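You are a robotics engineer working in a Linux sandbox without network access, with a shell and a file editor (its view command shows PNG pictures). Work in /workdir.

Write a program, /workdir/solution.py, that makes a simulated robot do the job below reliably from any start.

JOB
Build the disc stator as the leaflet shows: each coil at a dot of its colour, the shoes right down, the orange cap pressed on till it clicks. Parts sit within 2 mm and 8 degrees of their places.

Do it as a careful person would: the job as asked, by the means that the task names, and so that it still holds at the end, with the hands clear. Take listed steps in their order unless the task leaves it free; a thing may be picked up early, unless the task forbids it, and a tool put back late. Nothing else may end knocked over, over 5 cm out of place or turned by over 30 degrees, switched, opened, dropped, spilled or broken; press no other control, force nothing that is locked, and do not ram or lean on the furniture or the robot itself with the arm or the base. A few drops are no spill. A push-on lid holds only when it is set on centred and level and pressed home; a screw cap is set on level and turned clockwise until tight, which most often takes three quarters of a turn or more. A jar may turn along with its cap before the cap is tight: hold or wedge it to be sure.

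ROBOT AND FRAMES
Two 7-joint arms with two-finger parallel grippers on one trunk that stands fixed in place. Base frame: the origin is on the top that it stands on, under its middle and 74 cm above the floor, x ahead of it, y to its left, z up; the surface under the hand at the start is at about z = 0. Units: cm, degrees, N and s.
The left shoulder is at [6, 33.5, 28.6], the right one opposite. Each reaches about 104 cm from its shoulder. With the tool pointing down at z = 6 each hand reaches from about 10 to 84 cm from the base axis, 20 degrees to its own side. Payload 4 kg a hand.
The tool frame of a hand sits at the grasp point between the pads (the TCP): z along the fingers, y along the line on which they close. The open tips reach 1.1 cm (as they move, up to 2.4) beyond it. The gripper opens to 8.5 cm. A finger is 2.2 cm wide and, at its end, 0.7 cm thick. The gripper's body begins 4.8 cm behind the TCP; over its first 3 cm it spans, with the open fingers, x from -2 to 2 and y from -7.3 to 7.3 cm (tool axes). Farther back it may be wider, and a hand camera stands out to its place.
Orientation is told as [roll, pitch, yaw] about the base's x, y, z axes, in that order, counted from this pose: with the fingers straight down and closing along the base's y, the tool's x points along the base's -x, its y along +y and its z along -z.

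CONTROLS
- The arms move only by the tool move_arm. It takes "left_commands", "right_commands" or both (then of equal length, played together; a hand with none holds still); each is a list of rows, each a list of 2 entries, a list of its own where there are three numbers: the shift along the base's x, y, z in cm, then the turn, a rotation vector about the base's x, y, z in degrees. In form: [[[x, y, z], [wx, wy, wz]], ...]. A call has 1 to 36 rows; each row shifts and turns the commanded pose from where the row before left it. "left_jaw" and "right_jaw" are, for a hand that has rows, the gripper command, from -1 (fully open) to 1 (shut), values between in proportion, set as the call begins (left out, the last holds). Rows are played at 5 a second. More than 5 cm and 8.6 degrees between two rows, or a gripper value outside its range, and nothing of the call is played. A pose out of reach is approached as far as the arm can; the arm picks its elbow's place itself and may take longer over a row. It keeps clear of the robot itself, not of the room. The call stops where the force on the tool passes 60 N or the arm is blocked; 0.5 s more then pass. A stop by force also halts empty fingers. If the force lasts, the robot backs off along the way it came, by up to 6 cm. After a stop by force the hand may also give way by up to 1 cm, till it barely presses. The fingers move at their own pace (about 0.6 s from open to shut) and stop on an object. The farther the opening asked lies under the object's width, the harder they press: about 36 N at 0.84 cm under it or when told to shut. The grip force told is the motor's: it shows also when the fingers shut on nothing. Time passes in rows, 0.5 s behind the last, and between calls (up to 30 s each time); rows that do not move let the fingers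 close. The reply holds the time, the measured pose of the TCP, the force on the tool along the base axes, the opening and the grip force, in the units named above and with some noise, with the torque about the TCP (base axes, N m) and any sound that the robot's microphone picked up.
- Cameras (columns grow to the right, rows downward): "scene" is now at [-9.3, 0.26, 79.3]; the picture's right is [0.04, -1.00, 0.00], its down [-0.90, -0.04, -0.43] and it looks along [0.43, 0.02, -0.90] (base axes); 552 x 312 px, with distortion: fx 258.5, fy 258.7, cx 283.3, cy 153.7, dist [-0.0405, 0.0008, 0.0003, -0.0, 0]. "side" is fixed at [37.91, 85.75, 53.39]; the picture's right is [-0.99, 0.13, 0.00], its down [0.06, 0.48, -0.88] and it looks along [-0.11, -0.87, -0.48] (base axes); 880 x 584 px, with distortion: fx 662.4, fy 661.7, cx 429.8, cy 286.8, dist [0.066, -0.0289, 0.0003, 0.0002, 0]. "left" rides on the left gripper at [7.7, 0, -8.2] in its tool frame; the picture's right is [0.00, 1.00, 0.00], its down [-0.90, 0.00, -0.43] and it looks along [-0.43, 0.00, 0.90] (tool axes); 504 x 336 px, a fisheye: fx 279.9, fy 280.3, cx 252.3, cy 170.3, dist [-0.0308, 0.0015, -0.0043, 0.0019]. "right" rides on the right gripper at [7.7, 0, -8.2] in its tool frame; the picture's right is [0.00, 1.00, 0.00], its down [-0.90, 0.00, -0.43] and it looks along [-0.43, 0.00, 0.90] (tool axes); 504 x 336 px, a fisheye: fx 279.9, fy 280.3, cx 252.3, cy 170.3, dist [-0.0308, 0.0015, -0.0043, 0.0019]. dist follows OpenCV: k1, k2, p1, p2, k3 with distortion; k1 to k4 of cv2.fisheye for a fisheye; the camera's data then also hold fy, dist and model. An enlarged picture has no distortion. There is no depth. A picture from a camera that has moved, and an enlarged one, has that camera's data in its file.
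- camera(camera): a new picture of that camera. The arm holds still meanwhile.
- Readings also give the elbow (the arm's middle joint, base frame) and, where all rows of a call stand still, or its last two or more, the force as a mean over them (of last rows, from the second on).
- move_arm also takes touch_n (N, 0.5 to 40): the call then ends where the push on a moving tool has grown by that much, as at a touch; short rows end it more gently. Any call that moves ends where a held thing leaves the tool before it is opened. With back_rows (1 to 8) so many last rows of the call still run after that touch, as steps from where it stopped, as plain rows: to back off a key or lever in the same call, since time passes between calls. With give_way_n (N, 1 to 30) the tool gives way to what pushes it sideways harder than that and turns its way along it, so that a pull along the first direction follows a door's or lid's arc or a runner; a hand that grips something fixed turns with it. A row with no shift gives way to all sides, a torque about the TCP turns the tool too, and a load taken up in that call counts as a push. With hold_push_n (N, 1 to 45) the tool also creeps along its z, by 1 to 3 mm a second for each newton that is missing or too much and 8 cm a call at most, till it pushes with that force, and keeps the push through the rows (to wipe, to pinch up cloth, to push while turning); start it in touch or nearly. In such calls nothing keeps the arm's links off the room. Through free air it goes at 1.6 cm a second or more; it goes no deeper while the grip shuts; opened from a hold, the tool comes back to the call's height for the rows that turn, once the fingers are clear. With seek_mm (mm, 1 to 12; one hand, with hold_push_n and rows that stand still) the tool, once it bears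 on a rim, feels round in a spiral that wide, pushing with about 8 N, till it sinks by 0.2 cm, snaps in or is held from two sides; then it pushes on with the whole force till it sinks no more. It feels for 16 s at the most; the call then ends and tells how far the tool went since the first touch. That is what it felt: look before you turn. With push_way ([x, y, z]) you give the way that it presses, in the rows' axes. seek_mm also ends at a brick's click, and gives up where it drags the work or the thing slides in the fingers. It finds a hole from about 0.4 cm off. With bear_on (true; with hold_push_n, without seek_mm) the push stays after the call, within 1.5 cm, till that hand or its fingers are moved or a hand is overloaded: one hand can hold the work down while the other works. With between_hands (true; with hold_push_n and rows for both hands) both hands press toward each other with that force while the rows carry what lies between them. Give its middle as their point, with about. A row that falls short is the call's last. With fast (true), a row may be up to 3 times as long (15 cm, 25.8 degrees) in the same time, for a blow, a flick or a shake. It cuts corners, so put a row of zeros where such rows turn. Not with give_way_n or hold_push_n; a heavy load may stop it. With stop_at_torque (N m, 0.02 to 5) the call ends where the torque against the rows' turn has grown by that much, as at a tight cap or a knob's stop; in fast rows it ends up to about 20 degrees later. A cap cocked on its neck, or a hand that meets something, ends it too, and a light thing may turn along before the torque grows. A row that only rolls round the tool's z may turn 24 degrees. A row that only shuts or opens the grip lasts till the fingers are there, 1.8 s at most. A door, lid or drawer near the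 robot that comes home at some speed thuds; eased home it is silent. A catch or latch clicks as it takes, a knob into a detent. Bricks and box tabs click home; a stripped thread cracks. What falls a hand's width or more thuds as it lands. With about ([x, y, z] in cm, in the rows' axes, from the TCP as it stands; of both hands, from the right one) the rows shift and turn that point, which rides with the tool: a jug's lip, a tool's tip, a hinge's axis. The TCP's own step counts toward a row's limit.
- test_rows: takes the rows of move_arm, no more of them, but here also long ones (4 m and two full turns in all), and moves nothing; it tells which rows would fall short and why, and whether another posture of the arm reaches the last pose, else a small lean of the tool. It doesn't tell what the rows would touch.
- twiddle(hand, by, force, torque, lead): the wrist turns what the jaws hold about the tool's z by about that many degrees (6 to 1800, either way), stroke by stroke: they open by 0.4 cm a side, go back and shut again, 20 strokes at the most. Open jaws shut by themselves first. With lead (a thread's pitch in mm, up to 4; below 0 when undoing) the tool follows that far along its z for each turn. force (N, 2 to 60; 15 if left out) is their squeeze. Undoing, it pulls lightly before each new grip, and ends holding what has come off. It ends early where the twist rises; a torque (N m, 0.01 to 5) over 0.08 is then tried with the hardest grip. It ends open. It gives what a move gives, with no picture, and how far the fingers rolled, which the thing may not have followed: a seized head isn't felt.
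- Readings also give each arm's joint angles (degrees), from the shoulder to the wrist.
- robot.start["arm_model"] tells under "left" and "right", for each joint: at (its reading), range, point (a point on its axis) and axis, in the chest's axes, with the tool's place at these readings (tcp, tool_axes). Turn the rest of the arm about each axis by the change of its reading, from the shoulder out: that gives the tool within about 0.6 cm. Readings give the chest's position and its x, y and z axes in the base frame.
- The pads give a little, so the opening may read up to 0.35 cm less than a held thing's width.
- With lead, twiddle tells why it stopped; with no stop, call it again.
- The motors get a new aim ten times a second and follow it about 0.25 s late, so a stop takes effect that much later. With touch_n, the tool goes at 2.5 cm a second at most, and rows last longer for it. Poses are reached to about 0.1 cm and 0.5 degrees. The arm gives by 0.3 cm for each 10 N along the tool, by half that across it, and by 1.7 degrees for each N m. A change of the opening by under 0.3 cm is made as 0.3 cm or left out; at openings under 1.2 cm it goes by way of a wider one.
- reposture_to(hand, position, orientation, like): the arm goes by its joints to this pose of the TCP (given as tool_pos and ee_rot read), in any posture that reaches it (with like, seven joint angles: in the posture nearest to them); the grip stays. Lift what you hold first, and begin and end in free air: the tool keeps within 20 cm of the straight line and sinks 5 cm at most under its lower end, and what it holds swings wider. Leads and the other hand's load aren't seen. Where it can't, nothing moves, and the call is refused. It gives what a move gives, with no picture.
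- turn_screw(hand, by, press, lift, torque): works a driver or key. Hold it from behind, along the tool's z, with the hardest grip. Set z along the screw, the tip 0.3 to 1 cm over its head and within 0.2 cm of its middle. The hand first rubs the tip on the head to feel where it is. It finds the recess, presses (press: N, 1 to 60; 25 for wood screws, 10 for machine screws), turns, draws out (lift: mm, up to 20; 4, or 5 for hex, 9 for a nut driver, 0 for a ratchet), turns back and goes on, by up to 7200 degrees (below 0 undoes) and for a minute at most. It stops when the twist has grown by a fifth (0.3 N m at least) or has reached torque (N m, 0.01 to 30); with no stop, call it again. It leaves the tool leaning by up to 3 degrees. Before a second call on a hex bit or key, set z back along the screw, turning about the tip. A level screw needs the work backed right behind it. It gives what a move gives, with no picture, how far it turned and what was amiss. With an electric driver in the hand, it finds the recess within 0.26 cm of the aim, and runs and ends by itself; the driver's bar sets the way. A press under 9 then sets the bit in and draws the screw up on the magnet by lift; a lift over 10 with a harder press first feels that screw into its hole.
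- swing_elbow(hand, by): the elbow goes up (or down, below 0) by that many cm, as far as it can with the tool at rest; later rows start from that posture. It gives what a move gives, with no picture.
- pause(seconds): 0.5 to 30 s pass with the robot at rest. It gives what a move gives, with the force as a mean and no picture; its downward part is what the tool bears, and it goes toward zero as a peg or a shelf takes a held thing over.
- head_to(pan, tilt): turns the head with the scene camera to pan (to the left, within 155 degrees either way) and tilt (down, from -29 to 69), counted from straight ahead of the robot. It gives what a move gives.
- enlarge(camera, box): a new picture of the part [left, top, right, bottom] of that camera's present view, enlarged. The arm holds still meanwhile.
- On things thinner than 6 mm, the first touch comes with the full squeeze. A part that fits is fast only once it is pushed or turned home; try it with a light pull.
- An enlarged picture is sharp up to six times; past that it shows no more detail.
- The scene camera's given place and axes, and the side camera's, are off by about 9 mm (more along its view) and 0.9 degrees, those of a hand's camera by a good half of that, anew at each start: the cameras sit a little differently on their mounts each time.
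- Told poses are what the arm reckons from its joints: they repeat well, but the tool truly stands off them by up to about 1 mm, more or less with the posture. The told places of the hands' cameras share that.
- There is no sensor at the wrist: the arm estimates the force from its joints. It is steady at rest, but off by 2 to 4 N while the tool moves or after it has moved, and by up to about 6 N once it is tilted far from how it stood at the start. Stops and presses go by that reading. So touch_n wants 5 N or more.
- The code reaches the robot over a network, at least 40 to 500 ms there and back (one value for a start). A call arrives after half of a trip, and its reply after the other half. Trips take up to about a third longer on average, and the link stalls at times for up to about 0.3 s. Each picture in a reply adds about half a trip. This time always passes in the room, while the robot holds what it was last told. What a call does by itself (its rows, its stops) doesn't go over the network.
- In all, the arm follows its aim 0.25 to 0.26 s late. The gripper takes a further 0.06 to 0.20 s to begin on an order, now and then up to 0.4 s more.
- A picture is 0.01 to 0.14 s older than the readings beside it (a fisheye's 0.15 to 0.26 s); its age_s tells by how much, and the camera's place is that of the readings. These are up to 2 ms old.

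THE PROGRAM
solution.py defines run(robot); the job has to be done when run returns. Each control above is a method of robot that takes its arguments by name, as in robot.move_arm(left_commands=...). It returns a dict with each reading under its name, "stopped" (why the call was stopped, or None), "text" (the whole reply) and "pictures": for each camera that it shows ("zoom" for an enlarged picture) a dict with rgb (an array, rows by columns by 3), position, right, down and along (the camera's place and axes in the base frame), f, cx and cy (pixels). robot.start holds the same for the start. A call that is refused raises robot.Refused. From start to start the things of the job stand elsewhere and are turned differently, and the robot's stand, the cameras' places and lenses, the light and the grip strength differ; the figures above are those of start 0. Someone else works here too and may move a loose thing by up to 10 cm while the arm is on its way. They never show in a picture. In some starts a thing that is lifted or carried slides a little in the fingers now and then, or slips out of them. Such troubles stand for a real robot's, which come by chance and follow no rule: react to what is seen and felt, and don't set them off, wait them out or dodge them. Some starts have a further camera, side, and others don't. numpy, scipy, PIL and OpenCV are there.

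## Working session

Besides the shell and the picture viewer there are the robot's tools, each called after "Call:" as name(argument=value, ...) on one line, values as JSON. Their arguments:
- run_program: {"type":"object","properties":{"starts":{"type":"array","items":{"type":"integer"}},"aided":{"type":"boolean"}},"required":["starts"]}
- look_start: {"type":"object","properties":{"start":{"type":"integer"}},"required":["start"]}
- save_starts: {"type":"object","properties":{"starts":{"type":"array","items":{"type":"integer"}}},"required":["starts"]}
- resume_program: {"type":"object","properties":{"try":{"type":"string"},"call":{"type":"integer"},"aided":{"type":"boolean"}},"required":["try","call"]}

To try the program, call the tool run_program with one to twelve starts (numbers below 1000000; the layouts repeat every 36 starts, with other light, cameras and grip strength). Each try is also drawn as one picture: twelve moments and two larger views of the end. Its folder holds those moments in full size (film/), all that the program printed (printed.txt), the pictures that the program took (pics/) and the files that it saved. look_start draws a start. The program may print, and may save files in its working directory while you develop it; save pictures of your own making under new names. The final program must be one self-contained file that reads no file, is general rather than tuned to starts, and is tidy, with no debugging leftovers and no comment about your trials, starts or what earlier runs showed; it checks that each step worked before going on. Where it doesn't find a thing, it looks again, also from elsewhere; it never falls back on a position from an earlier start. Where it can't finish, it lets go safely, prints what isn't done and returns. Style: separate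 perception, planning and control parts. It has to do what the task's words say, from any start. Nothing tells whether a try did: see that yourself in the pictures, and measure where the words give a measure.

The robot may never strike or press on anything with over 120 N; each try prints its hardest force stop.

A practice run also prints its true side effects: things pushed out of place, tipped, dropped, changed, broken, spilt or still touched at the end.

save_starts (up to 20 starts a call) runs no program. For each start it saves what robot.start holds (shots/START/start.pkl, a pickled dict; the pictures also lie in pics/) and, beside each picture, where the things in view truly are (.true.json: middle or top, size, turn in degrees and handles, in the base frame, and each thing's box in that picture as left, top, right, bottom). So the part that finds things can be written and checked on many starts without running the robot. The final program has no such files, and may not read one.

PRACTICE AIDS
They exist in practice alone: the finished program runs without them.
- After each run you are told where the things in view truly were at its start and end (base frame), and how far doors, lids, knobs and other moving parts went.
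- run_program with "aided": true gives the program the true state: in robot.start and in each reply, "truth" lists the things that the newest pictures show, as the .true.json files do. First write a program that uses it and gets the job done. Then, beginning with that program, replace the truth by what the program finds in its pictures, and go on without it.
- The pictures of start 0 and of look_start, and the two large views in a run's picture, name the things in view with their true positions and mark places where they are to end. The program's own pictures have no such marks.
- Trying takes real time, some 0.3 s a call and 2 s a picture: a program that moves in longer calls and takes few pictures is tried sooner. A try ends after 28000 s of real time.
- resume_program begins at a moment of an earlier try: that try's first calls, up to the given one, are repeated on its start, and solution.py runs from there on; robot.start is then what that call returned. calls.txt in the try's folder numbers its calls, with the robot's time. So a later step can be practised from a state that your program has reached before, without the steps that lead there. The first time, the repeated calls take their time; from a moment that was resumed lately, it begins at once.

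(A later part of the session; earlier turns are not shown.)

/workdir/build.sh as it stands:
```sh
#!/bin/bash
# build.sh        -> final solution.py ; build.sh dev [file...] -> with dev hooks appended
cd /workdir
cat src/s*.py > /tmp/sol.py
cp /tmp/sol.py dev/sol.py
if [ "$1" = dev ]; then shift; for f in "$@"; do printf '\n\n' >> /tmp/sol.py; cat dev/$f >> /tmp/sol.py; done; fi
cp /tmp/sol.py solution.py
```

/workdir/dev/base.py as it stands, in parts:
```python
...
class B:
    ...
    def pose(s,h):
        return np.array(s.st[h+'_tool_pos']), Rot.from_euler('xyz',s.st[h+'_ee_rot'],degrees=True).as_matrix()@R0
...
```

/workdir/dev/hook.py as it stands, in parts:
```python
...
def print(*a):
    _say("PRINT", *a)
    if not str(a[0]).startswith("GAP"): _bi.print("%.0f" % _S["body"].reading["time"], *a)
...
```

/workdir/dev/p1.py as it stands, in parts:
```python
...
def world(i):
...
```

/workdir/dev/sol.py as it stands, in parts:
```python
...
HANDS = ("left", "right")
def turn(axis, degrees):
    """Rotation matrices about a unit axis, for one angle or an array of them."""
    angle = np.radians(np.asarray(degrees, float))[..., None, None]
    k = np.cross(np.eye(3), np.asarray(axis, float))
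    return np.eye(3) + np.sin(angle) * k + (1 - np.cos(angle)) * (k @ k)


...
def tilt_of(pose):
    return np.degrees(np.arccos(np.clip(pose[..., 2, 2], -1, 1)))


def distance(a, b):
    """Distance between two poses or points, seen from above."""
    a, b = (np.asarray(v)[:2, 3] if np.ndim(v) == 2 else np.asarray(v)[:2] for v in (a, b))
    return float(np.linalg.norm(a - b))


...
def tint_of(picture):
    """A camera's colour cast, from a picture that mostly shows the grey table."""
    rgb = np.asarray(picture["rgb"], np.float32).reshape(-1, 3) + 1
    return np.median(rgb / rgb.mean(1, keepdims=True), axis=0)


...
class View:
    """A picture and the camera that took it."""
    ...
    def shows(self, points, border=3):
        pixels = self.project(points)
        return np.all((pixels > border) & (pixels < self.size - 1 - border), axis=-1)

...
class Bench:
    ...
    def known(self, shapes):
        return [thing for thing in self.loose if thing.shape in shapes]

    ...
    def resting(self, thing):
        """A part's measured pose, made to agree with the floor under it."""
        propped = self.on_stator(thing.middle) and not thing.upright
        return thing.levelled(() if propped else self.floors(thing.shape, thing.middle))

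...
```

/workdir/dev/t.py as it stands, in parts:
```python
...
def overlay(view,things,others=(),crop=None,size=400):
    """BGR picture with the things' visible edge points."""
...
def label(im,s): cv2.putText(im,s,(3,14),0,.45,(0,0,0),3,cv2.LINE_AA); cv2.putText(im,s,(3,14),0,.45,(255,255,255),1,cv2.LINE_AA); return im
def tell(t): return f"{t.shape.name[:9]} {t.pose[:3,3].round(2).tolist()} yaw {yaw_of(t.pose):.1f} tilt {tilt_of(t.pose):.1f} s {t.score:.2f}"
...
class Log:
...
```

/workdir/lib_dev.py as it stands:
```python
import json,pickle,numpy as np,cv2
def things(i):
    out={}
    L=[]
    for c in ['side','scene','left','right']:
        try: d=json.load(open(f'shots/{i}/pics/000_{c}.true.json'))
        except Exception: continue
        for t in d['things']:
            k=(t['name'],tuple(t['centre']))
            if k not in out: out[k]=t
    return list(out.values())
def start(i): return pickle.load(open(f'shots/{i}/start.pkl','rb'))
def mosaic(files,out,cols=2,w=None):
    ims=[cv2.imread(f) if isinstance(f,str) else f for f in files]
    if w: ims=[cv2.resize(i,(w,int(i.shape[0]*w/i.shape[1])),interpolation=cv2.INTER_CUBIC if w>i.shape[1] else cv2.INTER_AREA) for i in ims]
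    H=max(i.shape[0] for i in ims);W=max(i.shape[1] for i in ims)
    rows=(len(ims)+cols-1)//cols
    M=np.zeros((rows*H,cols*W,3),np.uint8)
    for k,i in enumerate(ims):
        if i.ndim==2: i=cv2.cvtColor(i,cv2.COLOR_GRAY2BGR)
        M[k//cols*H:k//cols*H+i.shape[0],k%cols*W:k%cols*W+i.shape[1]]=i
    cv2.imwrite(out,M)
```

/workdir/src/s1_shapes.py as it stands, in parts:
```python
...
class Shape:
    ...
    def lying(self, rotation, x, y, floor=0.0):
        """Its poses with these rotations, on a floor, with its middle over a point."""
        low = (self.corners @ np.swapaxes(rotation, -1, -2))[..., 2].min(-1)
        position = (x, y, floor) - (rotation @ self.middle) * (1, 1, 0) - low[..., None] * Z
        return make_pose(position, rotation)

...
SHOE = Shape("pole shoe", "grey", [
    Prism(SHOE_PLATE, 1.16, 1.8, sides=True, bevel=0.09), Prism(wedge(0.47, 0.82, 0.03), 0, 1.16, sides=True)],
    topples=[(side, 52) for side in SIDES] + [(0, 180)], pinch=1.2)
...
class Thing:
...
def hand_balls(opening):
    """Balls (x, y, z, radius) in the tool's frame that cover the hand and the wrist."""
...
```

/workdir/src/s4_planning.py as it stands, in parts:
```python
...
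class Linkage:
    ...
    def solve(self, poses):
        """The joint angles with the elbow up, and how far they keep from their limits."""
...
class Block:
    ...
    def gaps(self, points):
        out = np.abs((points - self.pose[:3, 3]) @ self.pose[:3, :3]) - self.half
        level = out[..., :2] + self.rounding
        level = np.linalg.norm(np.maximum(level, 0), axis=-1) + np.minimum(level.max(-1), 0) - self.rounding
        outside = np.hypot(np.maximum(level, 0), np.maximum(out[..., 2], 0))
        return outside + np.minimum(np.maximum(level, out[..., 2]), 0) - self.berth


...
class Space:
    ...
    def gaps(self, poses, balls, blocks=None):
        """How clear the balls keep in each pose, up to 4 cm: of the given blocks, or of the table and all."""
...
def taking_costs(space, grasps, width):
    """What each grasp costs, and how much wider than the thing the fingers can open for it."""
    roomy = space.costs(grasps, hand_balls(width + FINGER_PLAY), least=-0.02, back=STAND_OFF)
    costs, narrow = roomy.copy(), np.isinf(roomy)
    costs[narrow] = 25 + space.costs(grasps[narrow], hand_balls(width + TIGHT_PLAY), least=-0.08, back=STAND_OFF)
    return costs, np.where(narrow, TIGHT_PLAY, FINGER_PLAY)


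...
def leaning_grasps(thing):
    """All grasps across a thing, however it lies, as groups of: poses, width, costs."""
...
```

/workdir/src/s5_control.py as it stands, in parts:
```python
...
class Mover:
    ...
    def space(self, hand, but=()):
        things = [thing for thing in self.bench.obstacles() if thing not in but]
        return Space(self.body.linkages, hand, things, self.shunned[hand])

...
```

```bash
cd /workdir && cat src/s8*; cat dev/hook.py
```

```text
# =============================================================================
# The job
# =============================================================================

STEPS = [[DISC], list(COILS.values()), [SHOE], [RING], [CAP]]
PATIENCE = 30           # rounds without progress after which the job is given up


class Planner:
    """Chooses what to take next, with which hand, and where to bring it."""

    def __init__(self, bench, mover):
        self.bench, self.mover = bench, mover

    def price(self, plan):
        return plan.cost + 15 * (plan.hand != self.mover.hand) + 45 * (not plan.seats)

    def fitting(self, thing, but):
        seats = [self.bench.yoke.pose @ seat for seat in self.bench.seats(thing.shape)]
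        plans = [plan_fitting(self.mover.space(hand, but), hand, thing, seats) for hand in HANDS]
        return min(filter(None, plans), key=self.price, default=None)

    def free_spots(self, thing, count):
        """Roomy places within easy reach, and what each costs."""
        spots, space = self.bench.spots(), self.mover.space("left", [thing])
        footprint = np.insert(grid(thing.shape.radius, 0.8) + 0.3 * Z, 3, 0, axis=1)
        gaps = space.gaps(make_pose(spots), footprint, space.blocks)
        reach = np.array([np.linalg.norm((spots - arm.shoulder)[:, :2], axis=1)
                          for arm in self.mover.body.linkages.values()])
        costs = np.maximum(0, np.abs(reach - 45) - 15).sum(0) + 0.1 * np.linalg.norm(spots - thing.middle, axis=1)
        costs += np.where(gaps > 0.7, 8 * (4 - gaps), np.inf)
        order = np.argsort(costs)[:count]
        return spots[order], costs[order]

    def shifting(self, thing):
        """A plan to stand a thing where it can be taken from above, or at least to lay it down less tilted."""
        spots, costs = self.free_spots(thing, 12)
        for _ in range(4):
            plans = [plan_shifting(self.mover.space(hand, [thing]), hand, thing, spots, costs) for hand in HANDS]
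            plan = min(filter(None, plans), key=self.price, default=None)
            if plan is None:
                return None
            standing = Thing(thing.shape, Thing(thing.shape, plan.goal).levelled([0]))
            onward = self.fitting(standing, [thing])
            plan.cost += onward.cost if onward else 100
            if onward or not standing.upright:
                break
            costs[np.linalg.norm((spots - standing.middle)[:, :2], axis=1) < 4] += 100
        return plan

    def laying(self):
        """Where to set the held part down."""
        mover = self.mover
        thing = Thing(mover.load.shape, mover.tool @ mover.load.pose)
        goal, cost = plan_laying(mover.space(mover.hand), thing, mover.tool, mover.grip, *self.free_spots(thing, 20))
        if cost == np.inf:
            raise Failure(f"there is no place to set the {thing.shape.name} down")
        return goal

    def plan(self, thing):
        plans = [self.fitting(thing, [thing])]
        if not plans[0] or self.price(plans[0]) > 65:
            plans.append(self.shifting(thing))
        return min(filter(None, plans), key=self.price, default=None)

    def choose(self, things):
        """A part that is in the way on the stator, or else the one that is easiest to fit and surest to be there."""
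        def trouble(thing):
            plan = self.fitting(thing, [thing])
            doubt = 200 * max(0, 0.55 - thing.score) + 60 * thing.setbacks
            return (self.price(plan) if plan else 100) + doubt - 250 * self.bench.on_stator(thing.middle)

        return min(things, key=trouble)


class Job:
    def __init__(self, robot):
        self.body, self.bench = Body(robot), Bench()
        self.mover = Mover(self.body, self.bench)
        self.scout = Scout(self.body, self.bench, self.mover)
        self.planner = Planner(self.bench, self.mover)

    def carry_out(self):
        try:
            self.prepare()
            for shapes in STEPS:
                self.complete(shapes)
        except (Setback, Failure) as trouble:
            print(f"Stopped: {trouble}.")
        self.withdraw()
        missing = [f"{self.bench.missing(shape)} x {shape.name}" for shape in PARTS if self.bench.missing(shape)]
        print(f"Not fitted: {', '.join(missing)}." if missing else "The stator is built.")

    def withdraw(self):
        """Puts down whatever is still held, and takes the hand clear."""
        mover = self.mover
        with contextlib.suppress(Setback):
            if mover.load:
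                mover.feel((shifted(mover.tool, -mover.tool[2, 3] * Z), 0.45))
                mover.let_go(mover.grip + TIGHT_PLAY)
                mover.back_off(STAND_OFF)
        with contextlib.suppress(Setback):
            mover.park()

    def prepare(self):
        self.mover.unfold()
        self.scout.find_fixtures()
        self.scout.survey(PARTS)

    def complete(self, shapes):
        """Fits all parts of one step of the leaflet."""
        bench, rounds = self.bench, 0
        if SHOE in shapes and (sites := [bench.tray] if bench.tray else bench.known(shapes)):
            with contextlib.suppress(Setback):
                self.scout.scan(shapes, sites[0].middle)
        while wanted := [shape for shape in shapes if bench.missing(shape)]:
            count = len(bench.built)
            try:
                self.advance(wanted)
            except Setback as setback:
                print(f"Trying again: {setback}.")
                if isinstance(setback, Dropped):
                    bench.lost.append(setback.thing)
                    self.mover.lift(4)
            rounds = 0 if len(bench.built) > count else rounds + 1
            if rounds > PATIENCE:
                raise Failure("too many setbacks in a row")

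    def advance(self, wanted):
        """Does the next thing: frees the hand, looks for what went astray, or handles a part."""
        bench = self.bench
        if self.mover.load:
            self.set_down(self.planner.laying())
        elif bench.lost:
            self.scout.look_for(bench.lost.pop())
        else:
            self.scout.search(wanted)
            self.handle(self.planner.choose(bench.known(wanted)))

    def approach(self, thing):
        """Measures a part from two places and ends with the fingers short of it: the plan, and the grasp."""
        mover, scout = self.mover, self.scout
        plan, looked = self.planner.plan(thing), None
        for _ in range(5):
            if plan:
                scout.use(plan.hand)
            if looked != (mover.hand or ""):
                view, options = scout.inspect(thing, plan and plan.grasp, [plan.hand] if plan else HANDS)
                plan, looked = self.planner.plan(thing), mover.hand
                continue
            if plan is None:
                raise Setback(f"no way was found to take the {thing.shape.name}")
            grip = inverse(thing.pose) @ plan.grasp
            mover.travel(plan.grasp @ flat_pose(0, 0, -STAND_OFF), plan.width + plan.play)
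            scout.confirm(thing, view, options)
            grasp = thing.pose @ grip
            if np.linalg.norm((grasp - plan.grasp)[:3, 3]) < 0.7 and angle_between(grasp, plan.grasp) < 9:
                return plan, grasp
            plan = self.planner.plan(thing)
        raise Setback(f"the {thing.shape.name} could not be measured")

    def handle(self, thing):
        """Takes a part and fits it, or moves it to where it can be taken better."""
        bench, mover = self.bench, self.mover
        thing.setbacks += 1
        if thing.setbacks > 3 and thing.score < 0.5:
            return bench.refute(thing)
        seat = bench.seat_near(thing)
        if seat is not None and thing.setbacks % 2:
            self.scout.look_at(thing.middle, 17, opening=5.0)
            bench.loose.remove(thing)
            return self.settle(thing.shape, seat, thing.setbacks)
        plan, grasp = self.approach(thing)
        mover.take(thing, grasp, plan.width, plan.play)
        bench.loose.remove(thing)
        bench.vacated.append(thing.middle)
        self.body.clicks = 0
        mover.lift(max(2.5, bench.on_stator(thing.middle) * (POST_TOP + 1 - thing.pose[2, 3])))
        if not plan.seats:
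            return self.set_down(plan.goal)
        seat = min(bench.seats(thing.shape), key=lambda seat: np.abs(bench.yoke.pose @ seat - plan.goal).sum())
        self.fit_in(seat)
        return self.settle(thing.shape, seat)

    def set_down(self, goal):
        mover = self.mover
        shape = mover.load.shape
        mover.travel(shifted(goal, 2.5 * Z) @ inverse(mover.load.pose))
        self.scout.measure_load()
        tool = goal @ inverse(mover.load.pose)
        mover.feel((shifted(tool, 0.8 * Z), 0.45), (shifted(tool, -0.4 * Z), 0.12))
        mover.let_go(mover.grip + FINGER_PLAY)
        mover.back_off(STAND_OFF)
        self.bench.loose.append(Thing(shape, Thing(shape, goal).levelled([0]), doubt=0.2))

    def fit_in(self, seat):
        """Lines the held part up with its seat, lowers it by touch and lets go."""
        bench, mover = self.bench, self.mover
        shape = mover.load.shape
        entry = (TOOTH_TOP if shape.period == 360 else POST_TOP) - seat[2, 3]
        lowest, enough = {RING: (0.7, 0.95), CAP: (0.1, 0.8)}.get(shape, (-0.3, 0.3))

        def tool_at(height):
            return shifted(bench.yoke.pose @ seat, height * Z) @ inverse(mover.load.pose)

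        def gap():
            return (mover.tool @ mover.load.pose)[2, 3] - (bench.yoke.pose @ seat)[2, 3]

        mover.travel(tool_at(entry + 1.5))
        self.scout.measure_hover(seat)
        for _ in range(3):
            mover.slide(tool_at(entry + 0.5))
            self.scout.measure_hover(seat)
            mover.feel((tool_at(entry + 0.3), 0.1), (tool_at(entry - 0.3), 0.1),
                       (tool_at(max(lowest + 0.05, 0.35)), 0.3), (tool_at(lowest), 0.12))
            print("GAP", shape.name, round(gap(), 2), "entry", round(entry, 2))
            if gap() > enough:
                mover.wiggle()
                print("GAP after seek", round(gap(), 2))
            if gap() <= enough:
                mover.let_go(mover.grip + TIGHT_PLAY)
                return mover.lift(4.5)
            mover.lift(entry + 0.5 - gap(), 0.5)
        mover.lift(1.5)
        raise Setback(f"the {shape.name} does not go in")

    def push_home(self, shape, seat):
        """Presses a part down with the finger tips; the cap harder and harder, till it clicks."""
        mover, clicks = self.mover, self.body.clicks
        opening = 0.0 if shape in (SHOE, CAP) else 2.2
        top = self.bench.yoke.pose @ seat @ flat_pose(0, 0, shape.height + finger_reach(opening))
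        poses = top @ make_pose(rotation=turn(Z, range(90, 450, 180 if shape.period == 360 else 15)) @ TOOL_DOWN)
        costs = mover.space(mover.hand).costs(shifted(poses, 4 * Z), hand_balls(opening))
        pose = poses[np.argmin(costs + [0.1 * angle_between(pose, mover.tool) for pose in poses])]
        mover.travel(shifted(pose, 3.5 * Z), opening)
        mover.feel((shifted(pose, 1.5 * Z), 0.45), (shifted(pose, -0.3 * Z), 0.2))
        print("GAP touch", round(mover.tool[2, 3] - pose[2, 3], 2))
        for force in (15, 25, 35, 45) if shape is CAP else (15,):
            if self.body.clicks == clicks:
                mover.press(force)
                print("GAP press", force, self.body.clicks, round(mover.tool[2, 3] - pose[2, 3], 2))
        mover.lift(4)
        mover.slide(shifted(pose, 3.5 * Z), opening=5.0)

    def settle(self, shape, seat, setbacks=0):
        """Makes sure that a part is right down in its seat; if it is not, it counts as loose again."""
        bench, pushed = self.bench, shape is CAP
        try:
            if pushed:
                self.push_home(shape, seat)
            while True:
                part = self.scout.measure_seated(shape, seat)
                offset = inverse(bench.yoke.pose @ seat) @ part.pose
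                print("GAP seated", round(part.score, 2), offset[:3, 3].round(2), spin_of(offset[:3, :3]).round(1))
                down = part.score > 0.3 and offset[2, 3] < 0.25 and tilt_of(offset) < 5
                if self.body.clicks if shape is CAP else down:
                    return bench.built.append(Thing(shape, seat))
                if pushed or part.score < 0.3 or offset[2, 3] > 1.0:
                    raise Setback(f"the {shape.name} is not down in its seat")
                pushed = True
                self.push_home(shape, seat)
        except Setback:
            bench.loose.append(Thing(shape, bench.yoke.pose @ seat, setbacks=setbacks))
            raise


def run(robot):
    Job(robot).carry_out()
# ---- development logging ----
import pickle as _pk, time as _tm, builtins as _bi, traceback as _tb
_LOG = open("log.txt", "w"); _EV = []; _S = {}
def _say(*a):
    b = _S.get("body"); _bi.print("%6.1f %4.0f" % (b.reading["time"] if b else 0, _tm.time() - _S.setdefault("t0", _tm.time())), *a, file=_LOG, flush=True)
def print(*a):
    _say("PRINT", *a)
    if not str(a[0]).startswith("GAP"): _bi.print("%.0f" % _S["body"].reading["time"], *a)
def _r(v, n=2): return np.round(np.asarray(v, float), n).tolist()
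def _tell(t): return f"{t.shape.name[:9]} {_r(t.pose[:3,3])} yaw {yaw_of(t.pose):.1f} tilt {tilt_of(t.pose):.1f} s {t.score:.2f}"
def _wrap(owner, name, after=None, before=None):
    old = getattr(owner, name) if owner else globals()[name]
    def new(*a, **k):
        if before: before(*a, **k)
        r = old(*a, **k)
        if after: after(r, *a, **k)
        return r
    setattr(owner, name, new) if owner else globals().__setitem__(name, new)
def _call(r, body, control, **k):
    _S["body"] = body
    if "truth" in r: _S["truth"] = r["truth"]
    if control in ("camera", "enlarge"):
        _S["pic"] = dict(list(r["pictures"].values())[0], camera=k["camera"], call=_S["calls"]); return
    h = k.get("hand") or ("left" if "left_commands" in k else "right")
    opt = {a: (round(b, 2) if isinstance(b, float) else b) for a, b in k.items() if "commands" not in a and a not in ("position", "orientation", "like", "hand")}
    extra = ""
    if r.get("stopped") or "hold_push_n" in k or "heard" in r["text"] or "reach" in r["text"]:
        extra = " || " + " ; ".join(l for l in r["text"].split("\n") if not any(w in l for w in ("_tool_pos", "_ee_rot", "_force:", "_torque", "_opening", "joint angles", "_elbow", "chest ", "head pan", "time:", "joints allow", "mean force"))).replace("the force on the tool changed by as much as was asked; the commanded pose now lies on the row's line, as far along as the tool", "TOUCH")[:420]
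    _say(f"  #{_S['calls']}", control, h[0], len(k.get(h + "_commands", ())), opt or "", _r(r[h + "_tool_pos"]), "F", _r(r[h + "_force"], 0), "o", r[h + "_opening"], "q3 %.0f q7 %.0f" % tuple(np.array(r[h + "_joint angles"])[[2, 6]]), extra)
_wrap(Body, "call", _call, lambda *a, **k: _S.update(calls=_S.get("calls", 0) + 1))
def _view(r, self, picture, *a, **k):
    self.index = next((i for i, e in enumerate(_EV) if e[0] == "view" and e[1]["picture"]["rgb"] is picture["rgb"]), None)
    if self.index is None or _EV[self.index][1]["picture"].get("call"):
        if "pic" in _S and _S["pic"]["rgb"] is picture["rgb"]:
            job = _S["job"]; hand = _S["pic"]["camera"]
            e = dict(picture=_S["pic"], tint=a[0], away=a[4] if len(a) > 4 else np.inf, pose=self.pose, tool=self.tool, opening=job.body.opening(hand) if hand in HANDS else None, truth=_S.get("truth"), by=[f.name for f in _tb.extract_stack()[-7:-2] if f.name != "new"], time=job.body.reading["time"],
                     built=[(t.shape.name, t.pose) for t in job.bench.built], things=[(t.shape.name, t.pose.copy()) for t in job.bench.fixtures() + job.bench.loose], load=job.mover.load and (job.mover.load.shape.name, job.mover.load.pose))
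            if self.index is None: self.index = len(_EV); _EV.append(("view", e))
            else: _EV[self.index] = ("view", e)
_wrap(View, "__init__", _view)
def _fit(r, views, thing, *a, **k):
    by = [f.name for f in _tb.extract_stack()[-5:-2] if f.name not in ("new", "<genexpr>", "<listcomp>")][-1]
    if by not in ("matches", "find_leaflet", "refit"):
        _EV.append(("fit", dict(by=by, views=[v.index for v in views], name=thing.shape.name, start=thing.pose, pose=r.pose, score=r.score)))
        if by == "measure_yoke": _say("fit", by, [v.index for v in views], _tell(r), "moved", _r(r.middle - thing.middle), _r(spin_of(r.pose[:3, :3] @ thing.pose[:3, :3].T), 1))
_wrap(None, "fit", _fit)
def _matches(r, view, shape, *a, **k):
    if view.tool is not None and r:
        _EV.append(("fit", dict(by="matches", views=[view.index], name=shape.name, start=r[0].pose, pose=r[0].pose, score=r[0].score)))
_wrap(None, "matches", _matches)
def _refit(r, view, thing, *a):
    _EV.append(("fit", dict(by="refit", views=[view.index], name=thing.shape.name, start=thing.pose, pose=r.pose, score=r.score)))
    ax = view.tool[:3, :3]
    _say("refit", view.index, _tell(r), "slid", _r((r.middle - thing.middle) @ ax), _r(spin_of(r.pose[:3, :3] @ thing.pose[:3, :3].T) @ ax, 1))
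_wrap(None, "refit", _refit)
_wrap(Planner, "plan", lambda r, p, t: _say("plan", r and (r.hand, "seat" if r.seats else "SHIFT", _r(r.goal[:3, 3], 1), "lean %.0f" % (180 - tilt_of(r.grasp)), "w %.2f cost %.0f" % (r.width, r.cost))))
_wrap(Scout, "scan", lambda r, s, sh, p, *a: _say("scan", _r(p, 0), [_tell(t) for t in s.bench.known(sh)], s.bench.tray and _tell(s.bench.tray)))
_wrap(Scout, "scan_stator", lambda r, s, sh, *a: _say("scan_stator", [_tell(t) for t in s.bench.known(sh)]))
_wrap(Scout, "inspect", lambda r, s, t, *a: _say("inspected", r[0].index, _tell(t), [(round(float(o.score), 2), int(tilt_of(o.pose))) for o in r[1][:4]]))
_wrap(Scout, "confirm", lambda r, s, t, *a: _say("confirmed", _tell(t)))
_wrap(None, "calibrate", lambda r, *a: _say("calibrated", _r(r[0][:3, 3]), _r(spin_of(r[0][:3, :3])), _r(r[1][:3, 3]), "yaw %.2f" % yaw_of(r[1])))
_wrap(None, "dot_colours", lambda r, *a: _say("dots", r))
_wrap(Scout, "survey", lambda r, s, *a, **k: [_say("known", _tell(t)) for t in s.bench.fixtures() + s.bench.loose])
def _dump(j):
    b = j.bench; f = lambda t: t and (t.shape.name, t.pose.tolist(), float(t.score), t.doubt)
    return dict(fix=[f(t) for t in (b.nest, b.yoke, b.leaflet, b.tray)], loose=[f(t) for t in b.loose], built=[f(t) for t in b.built], dots=b.dots,
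                vacated=[v.tolist() for v in b.vacated], mounts={h: m.tolist() for h, m in j.body.mounts.items()}, hand=j.mover.hand, calls=_S["calls"],
                pics={h: (t.tolist(), {k: (v.shape if k == "rgb" else np.asarray(v).tolist()) for k, v in p.items()}) for h, (t, p) in j.body.hand_pictures.items()},
                model=_S["model"], tints={k: v.tolist() for k, v in j.body.tints.items()})
def _handle(j, t):
    _say("HANDLE", _tell(t), "after call", _S["calls"]); _bi.print(repr(_dump(j)), file=open("states.txt", "a"))
_wrap(Job, "handle", before=_handle)
def _restore(robot, s):
    shapes = {x.name: x for x in (*PARTS, YOKE, NEST, TRAY, LEAFLET)}; g = lambda t: t and Thing(shapes[t[0]], np.array(t[1]), t[2], t[3])
    pics = {h: dict(p, rgb=np.zeros(p["rgb"], "u1")) for h, (t, p) in s["pics"].items()}
    first = robot.pause(seconds=0.5); robot.start.update(first); robot.start["arm_model"] = s["model"]; robot.start["pictures"] = pics
    j = Job(robot); b = j.bench; _S["calls"] = s["calls"] + 1
    j.body.hand_pictures = {h: (np.array(t), pics[h]) for h, (t, p) in s["pics"].items()}
    b.nest, b.yoke, b.leaflet, b.tray = map(g, s["fix"]); b.loose = list(map(g, s["loose"])); b.built = list(map(g, s["built"])); b.dots = s["dots"]
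    b.vacated = [np.array(v) for v in s["vacated"]]; j.body.mounts = {h: np.array(m) for h, m in s["mounts"].items()}; j.mover.hand = s["hand"]
    j.body.tints = {k: np.array(v, "f4") for k, v in s["tints"].items()}
    j.prepare = lambda: None
    return j
_wrap(Job, "__init__", lambda r, j, robot: _S.update(job=j, body=j.body, model={h: {k: np.asarray(v).tolist() for k, v in robot.start["arm_model"][h].items()} for h in HANDS}))
_run = run
def run(robot):
    t0 = _tm.time()
    try: _restore(robot, _STATE).carry_out() if "_STATE" in globals() else _run(robot)
    except Exception: _say(_tb.format_exc()); _bi.print(_tb.format_exc()[-500:])
    _say("END calls", _S.get("calls"), "real %.0f cpu %.0f" % (_tm.time() - t0, _tm.process_time()))
    for kind, e in _EV:
        if kind == "view": e["picture"] = dict(e["picture"], rgb=cv2.imencode(".png", e["picture"]["rgb"])[1])
    _pk.dump(_EV, open("log.pkl", "wb"))
```

```bash
cd /workdir && ./build.sh dev hook.py && cat dev/p1.py && ls /tmp/fix*.pkl | wc -l && time python3 dev/p1.py 1 2 5 7 12 17 20 24 26 29 2>&1 | cut -c1-170 | tail -80
```

```text
# offline planner check on truth layouts
import sys; sys.path.insert(0,'/workdir/dev')
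from t import *
def world(i):
    st=start(i); job=Job(type('R',(),dict(start=st))); b=job.bench
    n,lf,tr=pickle.load(open(f'/tmp/fix{i}.pkl','rb')); T=things(i)
    d=[t for t in T if 'disc' in t['name']][0]; v=View(st['pictures']['scene'],tint_of(st['pictures']['scene']))
    D=matches(v,DISC,np.array(d['centre']),5)[0]; sh=(np.array(d['centre'])-D.middle)*(1,1,0)
    b.nest=Thing(NEST,Thing(NEST,shifted(n,sh)).levelled([0])); b.yoke=Thing(YOKE,b.nest.pose@flat_pose(0,0,0,17)); b.leaflet=Thing(LEAFLET,shifted(lf,sh))
    P=[t for t in T if t['centre'][2]==1.3 and 'shoe' in t['name'] and t['yaw']%45==0]
    # tray: snap to pockets
    R=turn(Z,P[0]['yaw']); C=np.array([t['centre'] for t in P])*(1,1,0); cands=[C[0]-R@(x,y,0) for x in(-2.55,3.45) for y in(-5.5,0,5.5)]
    ok=[c for c in cands if (np.abs((C-c)@R)[:,:2]<(4,6)).all()]
    b.tray=Thing(TRAY,make_pose(min(ok,key=lambda c:distance(c,shifted(tr,sh))),R)); b.dots=COIL_COLOURS*2
    for t in T:
        if t['name'] in SHAPES and SHAPES[t['name']] in PARTS:
            s=SHAPES[t['name']]; Rr=turn(Z,t['yaw'])@turn(Y,t['tilt']); b.loose.append(Thing(s,s.lying(Rr,*t['centre'][:2],t['foot_top_z'][0] if not t['tilt'] else 0)))
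    return job
if __name__=='__main__':
  for i in map(int,sys.argv[1:]):
    job=world(i); b=job.bench; out=[]; t0=time.time(); job.mover.hand='left'
    for shapes in STEPS:
        while b.known(shapes):
            th=job.planner.choose(b.known(shapes)); p=job.planner.plan(th)
            if p is None: out.append(f'!!{th.shape.name[:4]}{th.middle[:2].round(0)}'); b.loose.remove(th); continue
            b.loose.remove(th); b.vacated.append(th.middle); job.mover.hand=p.hand
            if p.seats: b.built.append(Thing(th.shape,inverse(b.yoke.pose)@p.goal)); out.append(p.hand[0])
            else: b.loose.append(Thing(th.shape,p.goal)); out.append(f'<{p.hand[0]} {th.shape.name[:4]} {th.middle[0]:.0f},{th.middle[1]:.0f} l{180-tilt_of(p.grasp):.0f} c{p.cost:.0f}>')
            if len(out)>30: break
    print(i,b.yoke.pose[:2,3].round(0),''.join(out),'%.0fs'%(time.time()-t0),flush=True)
36
1 [24. 17.] lrrr<r red  10,-1 l35 c65>r<l yell 12,-11 l0 c24>r<l blue 23,-17 l0 c16>r<r pole 26,50 l28 c40>r<r pole 26,44 l21 c32>r<r pole 26,39 l14 c27>r<l pole 12,54 l2
2 [24. 17.] lrrrr<r red  11,5 l21 c52>r<l blue 20,-9 l0 c16>rl<l pole 26,44 l28 c37>r<r pole 26,39 l14 c22>r<l pole 11,53 l35 c32>r<r pole 20,44 l21 c44>r<r pole 20,39 l7
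5 [29. 22.] lrrrr<r blue 18,-8 l14 c29>r<l yell 21,-16 l0 c13>rlll<l pole 31,44 l21 c32>r<r pole 25,50 l28 c38>r<r pole 25,44 l21 c32>rlr 5s
7 [29. 22.] lrrrrl<l yell 15,2 l14 c41>rll<l pole 31,44 l21 c30>r<l pole 14,40 l42 c49>r<r pole 25,50 l28 c36>r<r pole 25,44 l21 c31>rrr 5s
12 [29. 22.] lrrrrr<r yell 9,4 l35 c51>rll<l pole 31,44 l21 c31>r!!pole[24. 61.]<r pole 25,50 l28 c36>r<r pole 25,44 l21 c32>rrr 5s
17 [47.  6.] lllrr<r blue 5,9 l7 c31>r<r yell 10,0 l28 c45>rlll<l pole 80,4 l21 c32>l<l pole 74,4 l14 c26>l<l pole 74,10 l7 c21>lll 5s
20 [24. 17.] lrrl<l red  20,-9 l0 c19>r<r yell 14,1 l14 c32>r<l blue 13,-12 l0 c18>r<r pole 26,50 l28 c37>r<r pole 26,44 l21 c29>r<r pole 26,39 l14 c22>r<r pole 18,56 l35
24 [29. 11.] lllllllrr<r pole 31,45 l28 c36>r<r pole 31,40 l14 c23>r<l pole 24,51 l49 c46>l<r pole 25,40 l14 c31>rrr 5s
26 [53. -6.] llrr<r blue 94,-8 l42 c61>r<r red  79,4 l21 c36>r<r yell 78,-8 l14 c24>rrrrrl<l pole 24,-16 l0 c32>lr<r lock 73,5 l14 c22>r 6s
29 [29. 12.] llllrr<r red  12,6 l7 c40>rrr<l pole 29,50 l21 c38>l<l pole 31,40 l14 c41>l<l pole 15,39 l49 c72>r<r pole 25,40 l14 c32>rr<r lock 57,-6 l14 c20>r 6s
real	1m0.241s
user	1m6.004s
sys	0m0.205s
```

```bash
cd /workdir && cat > /tmp/q1.py <<'E'
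import sys; sys.path.insert(0,'/workdir/dev')
from p1 import *
job=world(12); b=job.bench
for t in things(12):
    if 'shoe' in t['name']: print({k:t[k] for k in ('centre','yaw','tilt','foot_top_z')})
print(tell(b.tray), tell(b.leaflet))
th=[t for t in b.known([SHOE]) if distance(t.middle,(24,61))<2][0]
print(tell(th))
for hand in HANDS:
    sp=job.mover.space(hand,[th])
    for g,w,c in leaning_grasps(th):
        tk,pl=taking_costs(sp,g,w)
        print(hand,len(g),round(w,2),c.min().round(1),np.isfinite(tk).sum(), (sp.linkage.solve(g)[1]>4).sum(), sp.gaps(g,hand_balls(w+.55)).max().round(2))
E
python3 /tmp/q1.py
```

```text
{'centre': [30.6, 55.0, 1.3], 'yaw': 0.0, 'tilt': 0, 'foot_top_z': [0.4, 2.2]}
{'centre': [30.6, 49.5, 1.3], 'yaw': 0.0, 'tilt': 0, 'foot_top_z': [0.4, 2.2]}
{'centre': [30.6, 44.0, 1.3], 'yaw': 0.0, 'tilt': 0, 'foot_top_z': [0.4, 2.2]}
{'centre': [24.5, 60.7, 1.1], 'yaw': -157.0, 'tilt': 52, 'foot_top_z': [-1.2, 3.4]}
{'centre': [24.6, 49.5, 1.3], 'yaw': 0.0, 'tilt': 0, 'foot_top_z': [0.4, 2.2]}
{'centre': [24.6, 44.0, 1.3], 'yaw': 0.0, 'tilt': 0, 'foot_top_z': [0.4, 2.2]}
tray [27.15, 49.5, 0.0] yaw 0.0 tilt 0.0 s 1.00 leaflet [60.55, 21.84, 13.18] yaw 2.3 tilt 57.1 s 1.00
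pole shoe [25.15, 60.98, 0.37] yaw -157.0 tilt 52.0 s 1.00
left 68 3.8 9.2 0 36 -0.29
left 68 3.8 9.2 0 36 -0.29
right 68 3.8 9.2 0 0 -0.29
right 68 3.8 9.2 0 0 -0.29
```

```bash
cd /workdir && ls shots/12/pics; cat dev/t.py | head -70
```

```text
000_left.json
000_left.png
000_left.true.json
000_right.json
000_right.png
000_right.true.json
000_scene.json
000_scene.png
000_scene.true.json
000_side.json
000_side.png
000_side.true.json
# offline helpers: from t import *
import sys,glob,pickle,time,json,os
sys.path.insert(0,'/workdir'); sys.path.insert(0,'/workdir/dev')
open('/workdir/dev/sol.py','w').write(''.join(open(f).read() for f in sorted(glob.glob('/workdir/src/s*.py'))))
from sol import *
import sol
from lib_dev import things,start,mosaic
np.set_printoptions(precision=2,suppress=True,linewidth=160)
def overlay(view,things,others=(),crop=None,size=400):
    """BGR picture with the things' visible edge points."""
    im=np.clip(view.rgb,0,255).astype('u1')[...,::-1].copy(); x0=y0=0
    if crop is not None:
        c=view.project(things[0].middle if crop is True else np.array(crop[0])); h=int(view.scale(things[0].middle if crop is True else np.array(crop[0]))*(things[0].shape.radius*1.5 if crop is True else crop[1]))+4
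        x0,y0=int(c[0])-h,int(c[1])-h
        im=cv2.warpAffine(im,np.float32([[1,0,-x0],[0,1,-y0]]),(2*h,2*h))
    sc=size/im.shape[1]; im=cv2.resize(im,None,fx=sc,fy=sc,interpolation=cv2.INTER_CUBIC)
    for t in things:
        seen,w,px,n=outline_in(view,t,[o for o in others if o is not t])
        for u,k in zip(px,w):
            u=(u-(x0,y0)+.5)*sc-.5
            cv2.circle(im,(int(u[0]*16),int(u[1]*16)),14,(255,0,255) if k>.9 else (255,255,0),-1,cv2.LINE_AA,4)
    return im
def label(im,s): cv2.putText(im,s,(3,14),0,.45,(0,0,0),3,cv2.LINE_AA); cv2.putText(im,s,(3,14),0,.45,(255,255,255),1,cv2.LINE_AA); return im
def tell(t): return f"{t.shape.name[:9]} {t.pose[:3,3].round(2).tolist()} yaw {yaw_of(t.pose):.1f} tilt {tilt_of(t.pose):.1f} s {t.score:.2f}"
SHAPES={s.name:s for s in (*PARTS,YOKE,NEST,TRAY,LEAFLET)}
class Log:
    def __init__(s,run):
        s.dir=run if os.path.isdir(str(run)) else sorted(glob.glob(f'/workdir/runs/{run}*'))[-1]
        s.start=int(s.dir.split('start')[-1].split('_')[0])%36
        s.ev=pickle.load(open(s.dir+'/log.pkl','rb'))
        s.views={i:e for i,(k,e) in enumerate(s.ev) if k=='view'}; s.fits=[e for k,e in s.ev if k=='fit']
    def view(s,i):
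        e=s.views[i]; p=dict(e['picture'],rgb=cv2.imdecode(e['picture']['rgb'],1))
        v=View(p,tint_of(start(s.start)['pictures'][p['camera']]) if 'tint' not in e else e['tint'],tool=e['tool'],screens=fingers(e['tool'],e['opening']) if e['tool'] is not None else (),away=e.get('away') or (e['pose'][2,3]-2)/max(-e['pose'][2,2],.5)); v.pose=e['pose']; v.index=i; return v
    def built(s,i):
        e=s.views[i]; y=dict(e['things'])['yoke']; return [Thing(SHAPES[n],y@p) for n,p in e['built']]
    def show(s,i,size=400,crop=None):
        T={}
        for f in s.fits:
            if f['views'][-1]==i and (f['name'] not in T or f['score']>T[f['name']].score or f['by']!='confirm'): T[f['name']]=Thing(SHAPES[f['name']],f['pose'],f['score'])
        T=list(T.values())
        return label(overlay(s.view(i),T,T+(s.built(i) if s.views[i]['built'] else []),size=size,crop=crop if T else None),f"{i} {s.views[i]['by'][-2]} "+' '.join('%.2f'%t.score for t in T))
def detail(view,t,size=520,others=()):
    """contrast-stretched crop, edge map, with per-point agreement (green good, red bad)"""
    c=view.project(t.middle); h=int(view.scale(t.middle)*t.shape.radius*1.15)+4; x0,y0=int(c[0])-h,int(c[1])-h
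    W=lambda a:cv2.resize(cv2.warpAffine(a,np.float32([[1,0,-x0],[0,1,-y0]]),(2*h,2*h)),(size,size),interpolation=cv2.INTER_CUBIC)
    im=W(view.rgb)[...,::-1]; lo,hi=np.percentile(im[size//5:-size//5,size//5:-size//5],[1,90]); im=np.clip((im-lo)/(hi-lo)*170+40,0,255).astype('u1').copy()
    e=cv2.cvtColor(np.clip(W(np.linalg.norm(view.edges,axis=2))*255,0,255).astype('u1'),cv2.COLOR_GRAY2BGR)
    seen,w,px,n=outline_in(view,t,others); a=(sample(view.edges,px)*doubled(n)).sum(1)
    for u,k in zip(px,a):
        u=(u-(x0,y0)+.5)*size/2/h-.5
        for o in (im,e): cv2.circle(o,(int(u[0]*16),int(u[1]*16)),24,(0,255,0) if k>.5 else (0,200,255) if k>.25 else (0,0,255),-1,cv2.LINE_AA,4)
    return [im,e]
```

```bash
cd /workdir && cat > /tmp/q2.py <<'E'
import sys; sys.path.insert(0,'/workdir/dev')
from t import *
ims=[]
for i in (12,20,24,26,29):
    st=start(i)
    for t in things(i):
        if 'shoe' in t['name'] and t['tilt']:
            cam='side' if 'side' in st['pictures'] else 'scene'
            v=View(st['pictures'][cam],tint_of(st['pictures'][cam])); c=np.array(t['centre'])
            if not v.shows(c): cam='scene'; v=View(st['pictures'][cam],tint_of(st['pictures'][cam]))
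            th=Thing(SHOE,SHOE.lying(turn(Z,t['yaw'])@turn(Y,t['tilt']),*c[:2]))
            ims.append(label(overlay(v,[],crop=(c,6),size=330),f'{i} {cam} {c} {t["yaw"]}'))
mosaic(ims,'/tmp/m.png',3,330)
E
python3 /tmp/q2.py
```

```text
(no output)
```

View /tmp/m.png

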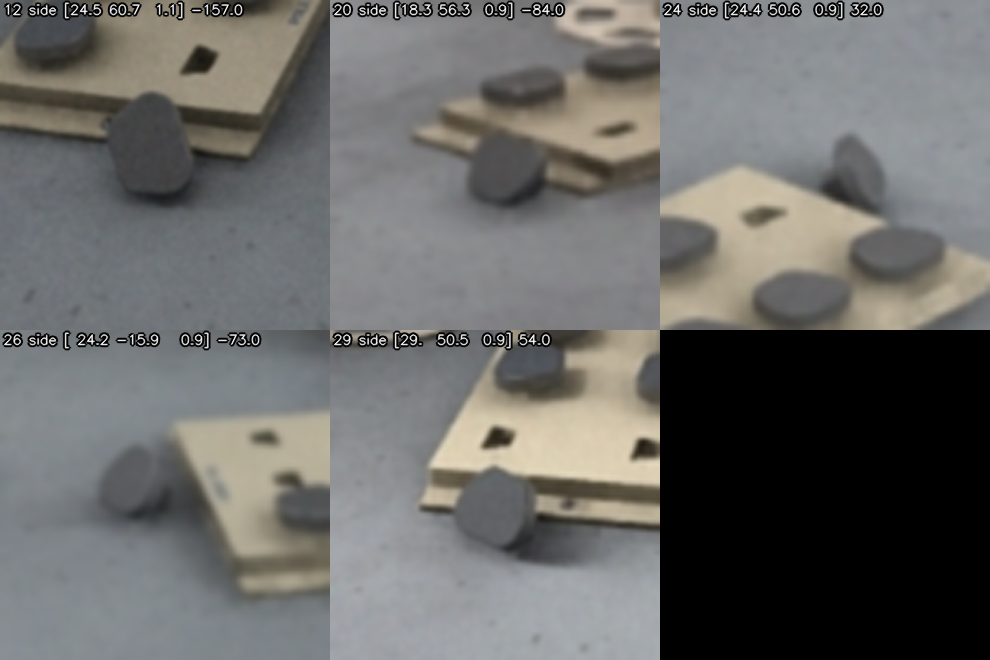

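```bash
cd /workdir && ls runs | tail -12; grep -E "confirmed|plan " runs/014_start12/log.txt | grep -B2 -A1 -E "tilt [3-9][0-9]\." | cut -c1-160 | head; cat > /tmp/q1.py <<'E'
import sys; sys.path.insert(0,'/workdir/dev')
from p1 import *
job=world(12); b=job.bench
L=Log('014_start12')
P=[f['pose'] for f in L.fits if f['name']=='pole shoe' and 40<tilt_of(f['pose'])<60 and f['score']>.5]
th=[t for t in b.known([SHOE]) if distance(t.middle,(24,61))<2][0]
th.pose=b.resting(Thing(SHOE,P[0]))
print(tell(th), th.pose[2,:3])
for hand in HANDS:
    sp=job.mover.space(hand,[th])
    for g,w,c in leaning_grasps(th):
        tk,pl=taking_costs(sp,g,w)
        print(hand,len(g),round(w,2),c.min().round(1),np.isfinite(tk).sum(), (sp.linkage.solve(g)[1]>4).sum(), sp.gaps(g,hand_balls(w+.55)).max().round(2))
E
python3 /tmp/q1.py
```

```text
008_start13
008_start26
009_start0
010_start0
011_start0
012_start0
013_start1
013_start2
014_start12
014_start17
014_start2
014_start4
 877.7 1398 plan ('left', 'SHIFT', [44.1, 12.1, 1.7], 'lean 28', 'w 3.71 cost 387')
 905.3 1406 plan ('left', 'SHIFT', [44.2, 13.0, 0.0], 'lean 7', 'w 3.21 cost 36')
 909.9 1411 confirmed pole shoe [24.65, 59.89, 0.6] yaw -155.6 tilt 51.8 s 0.64
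 930.0 1432 plan ('right', 'seat', [25.5, 24.0, 2.8], 'lean 0', 'w 2.64 cost 1')
pole shoe [23.97, 43.06, 0.92] yaw 162.4 tilt 43.5 s 1.00 [0.35 0.59 0.73]
left 72 3.32 13.4 0 14 -0.02
right 72 3.32 13.4 0 28 -0.02
```

```bash
cd /workdir && sed -i "s/and f\['score'\]>.5\]/and f['score']>.5 and f['pose'][1,3]>58]/; s/P\[0\]/P[-1]/" /tmp/q1.py && python3 /tmp/q1.py
```

```text
pole shoe [24.65, 59.89, 0.6] yaw -155.6 tilt 51.8 s 1.00 [0.3  0.73 0.62]
left 64 3.17 16.8 34 38 0.71
right 64 3.17 16.8 1 4 0.71
```

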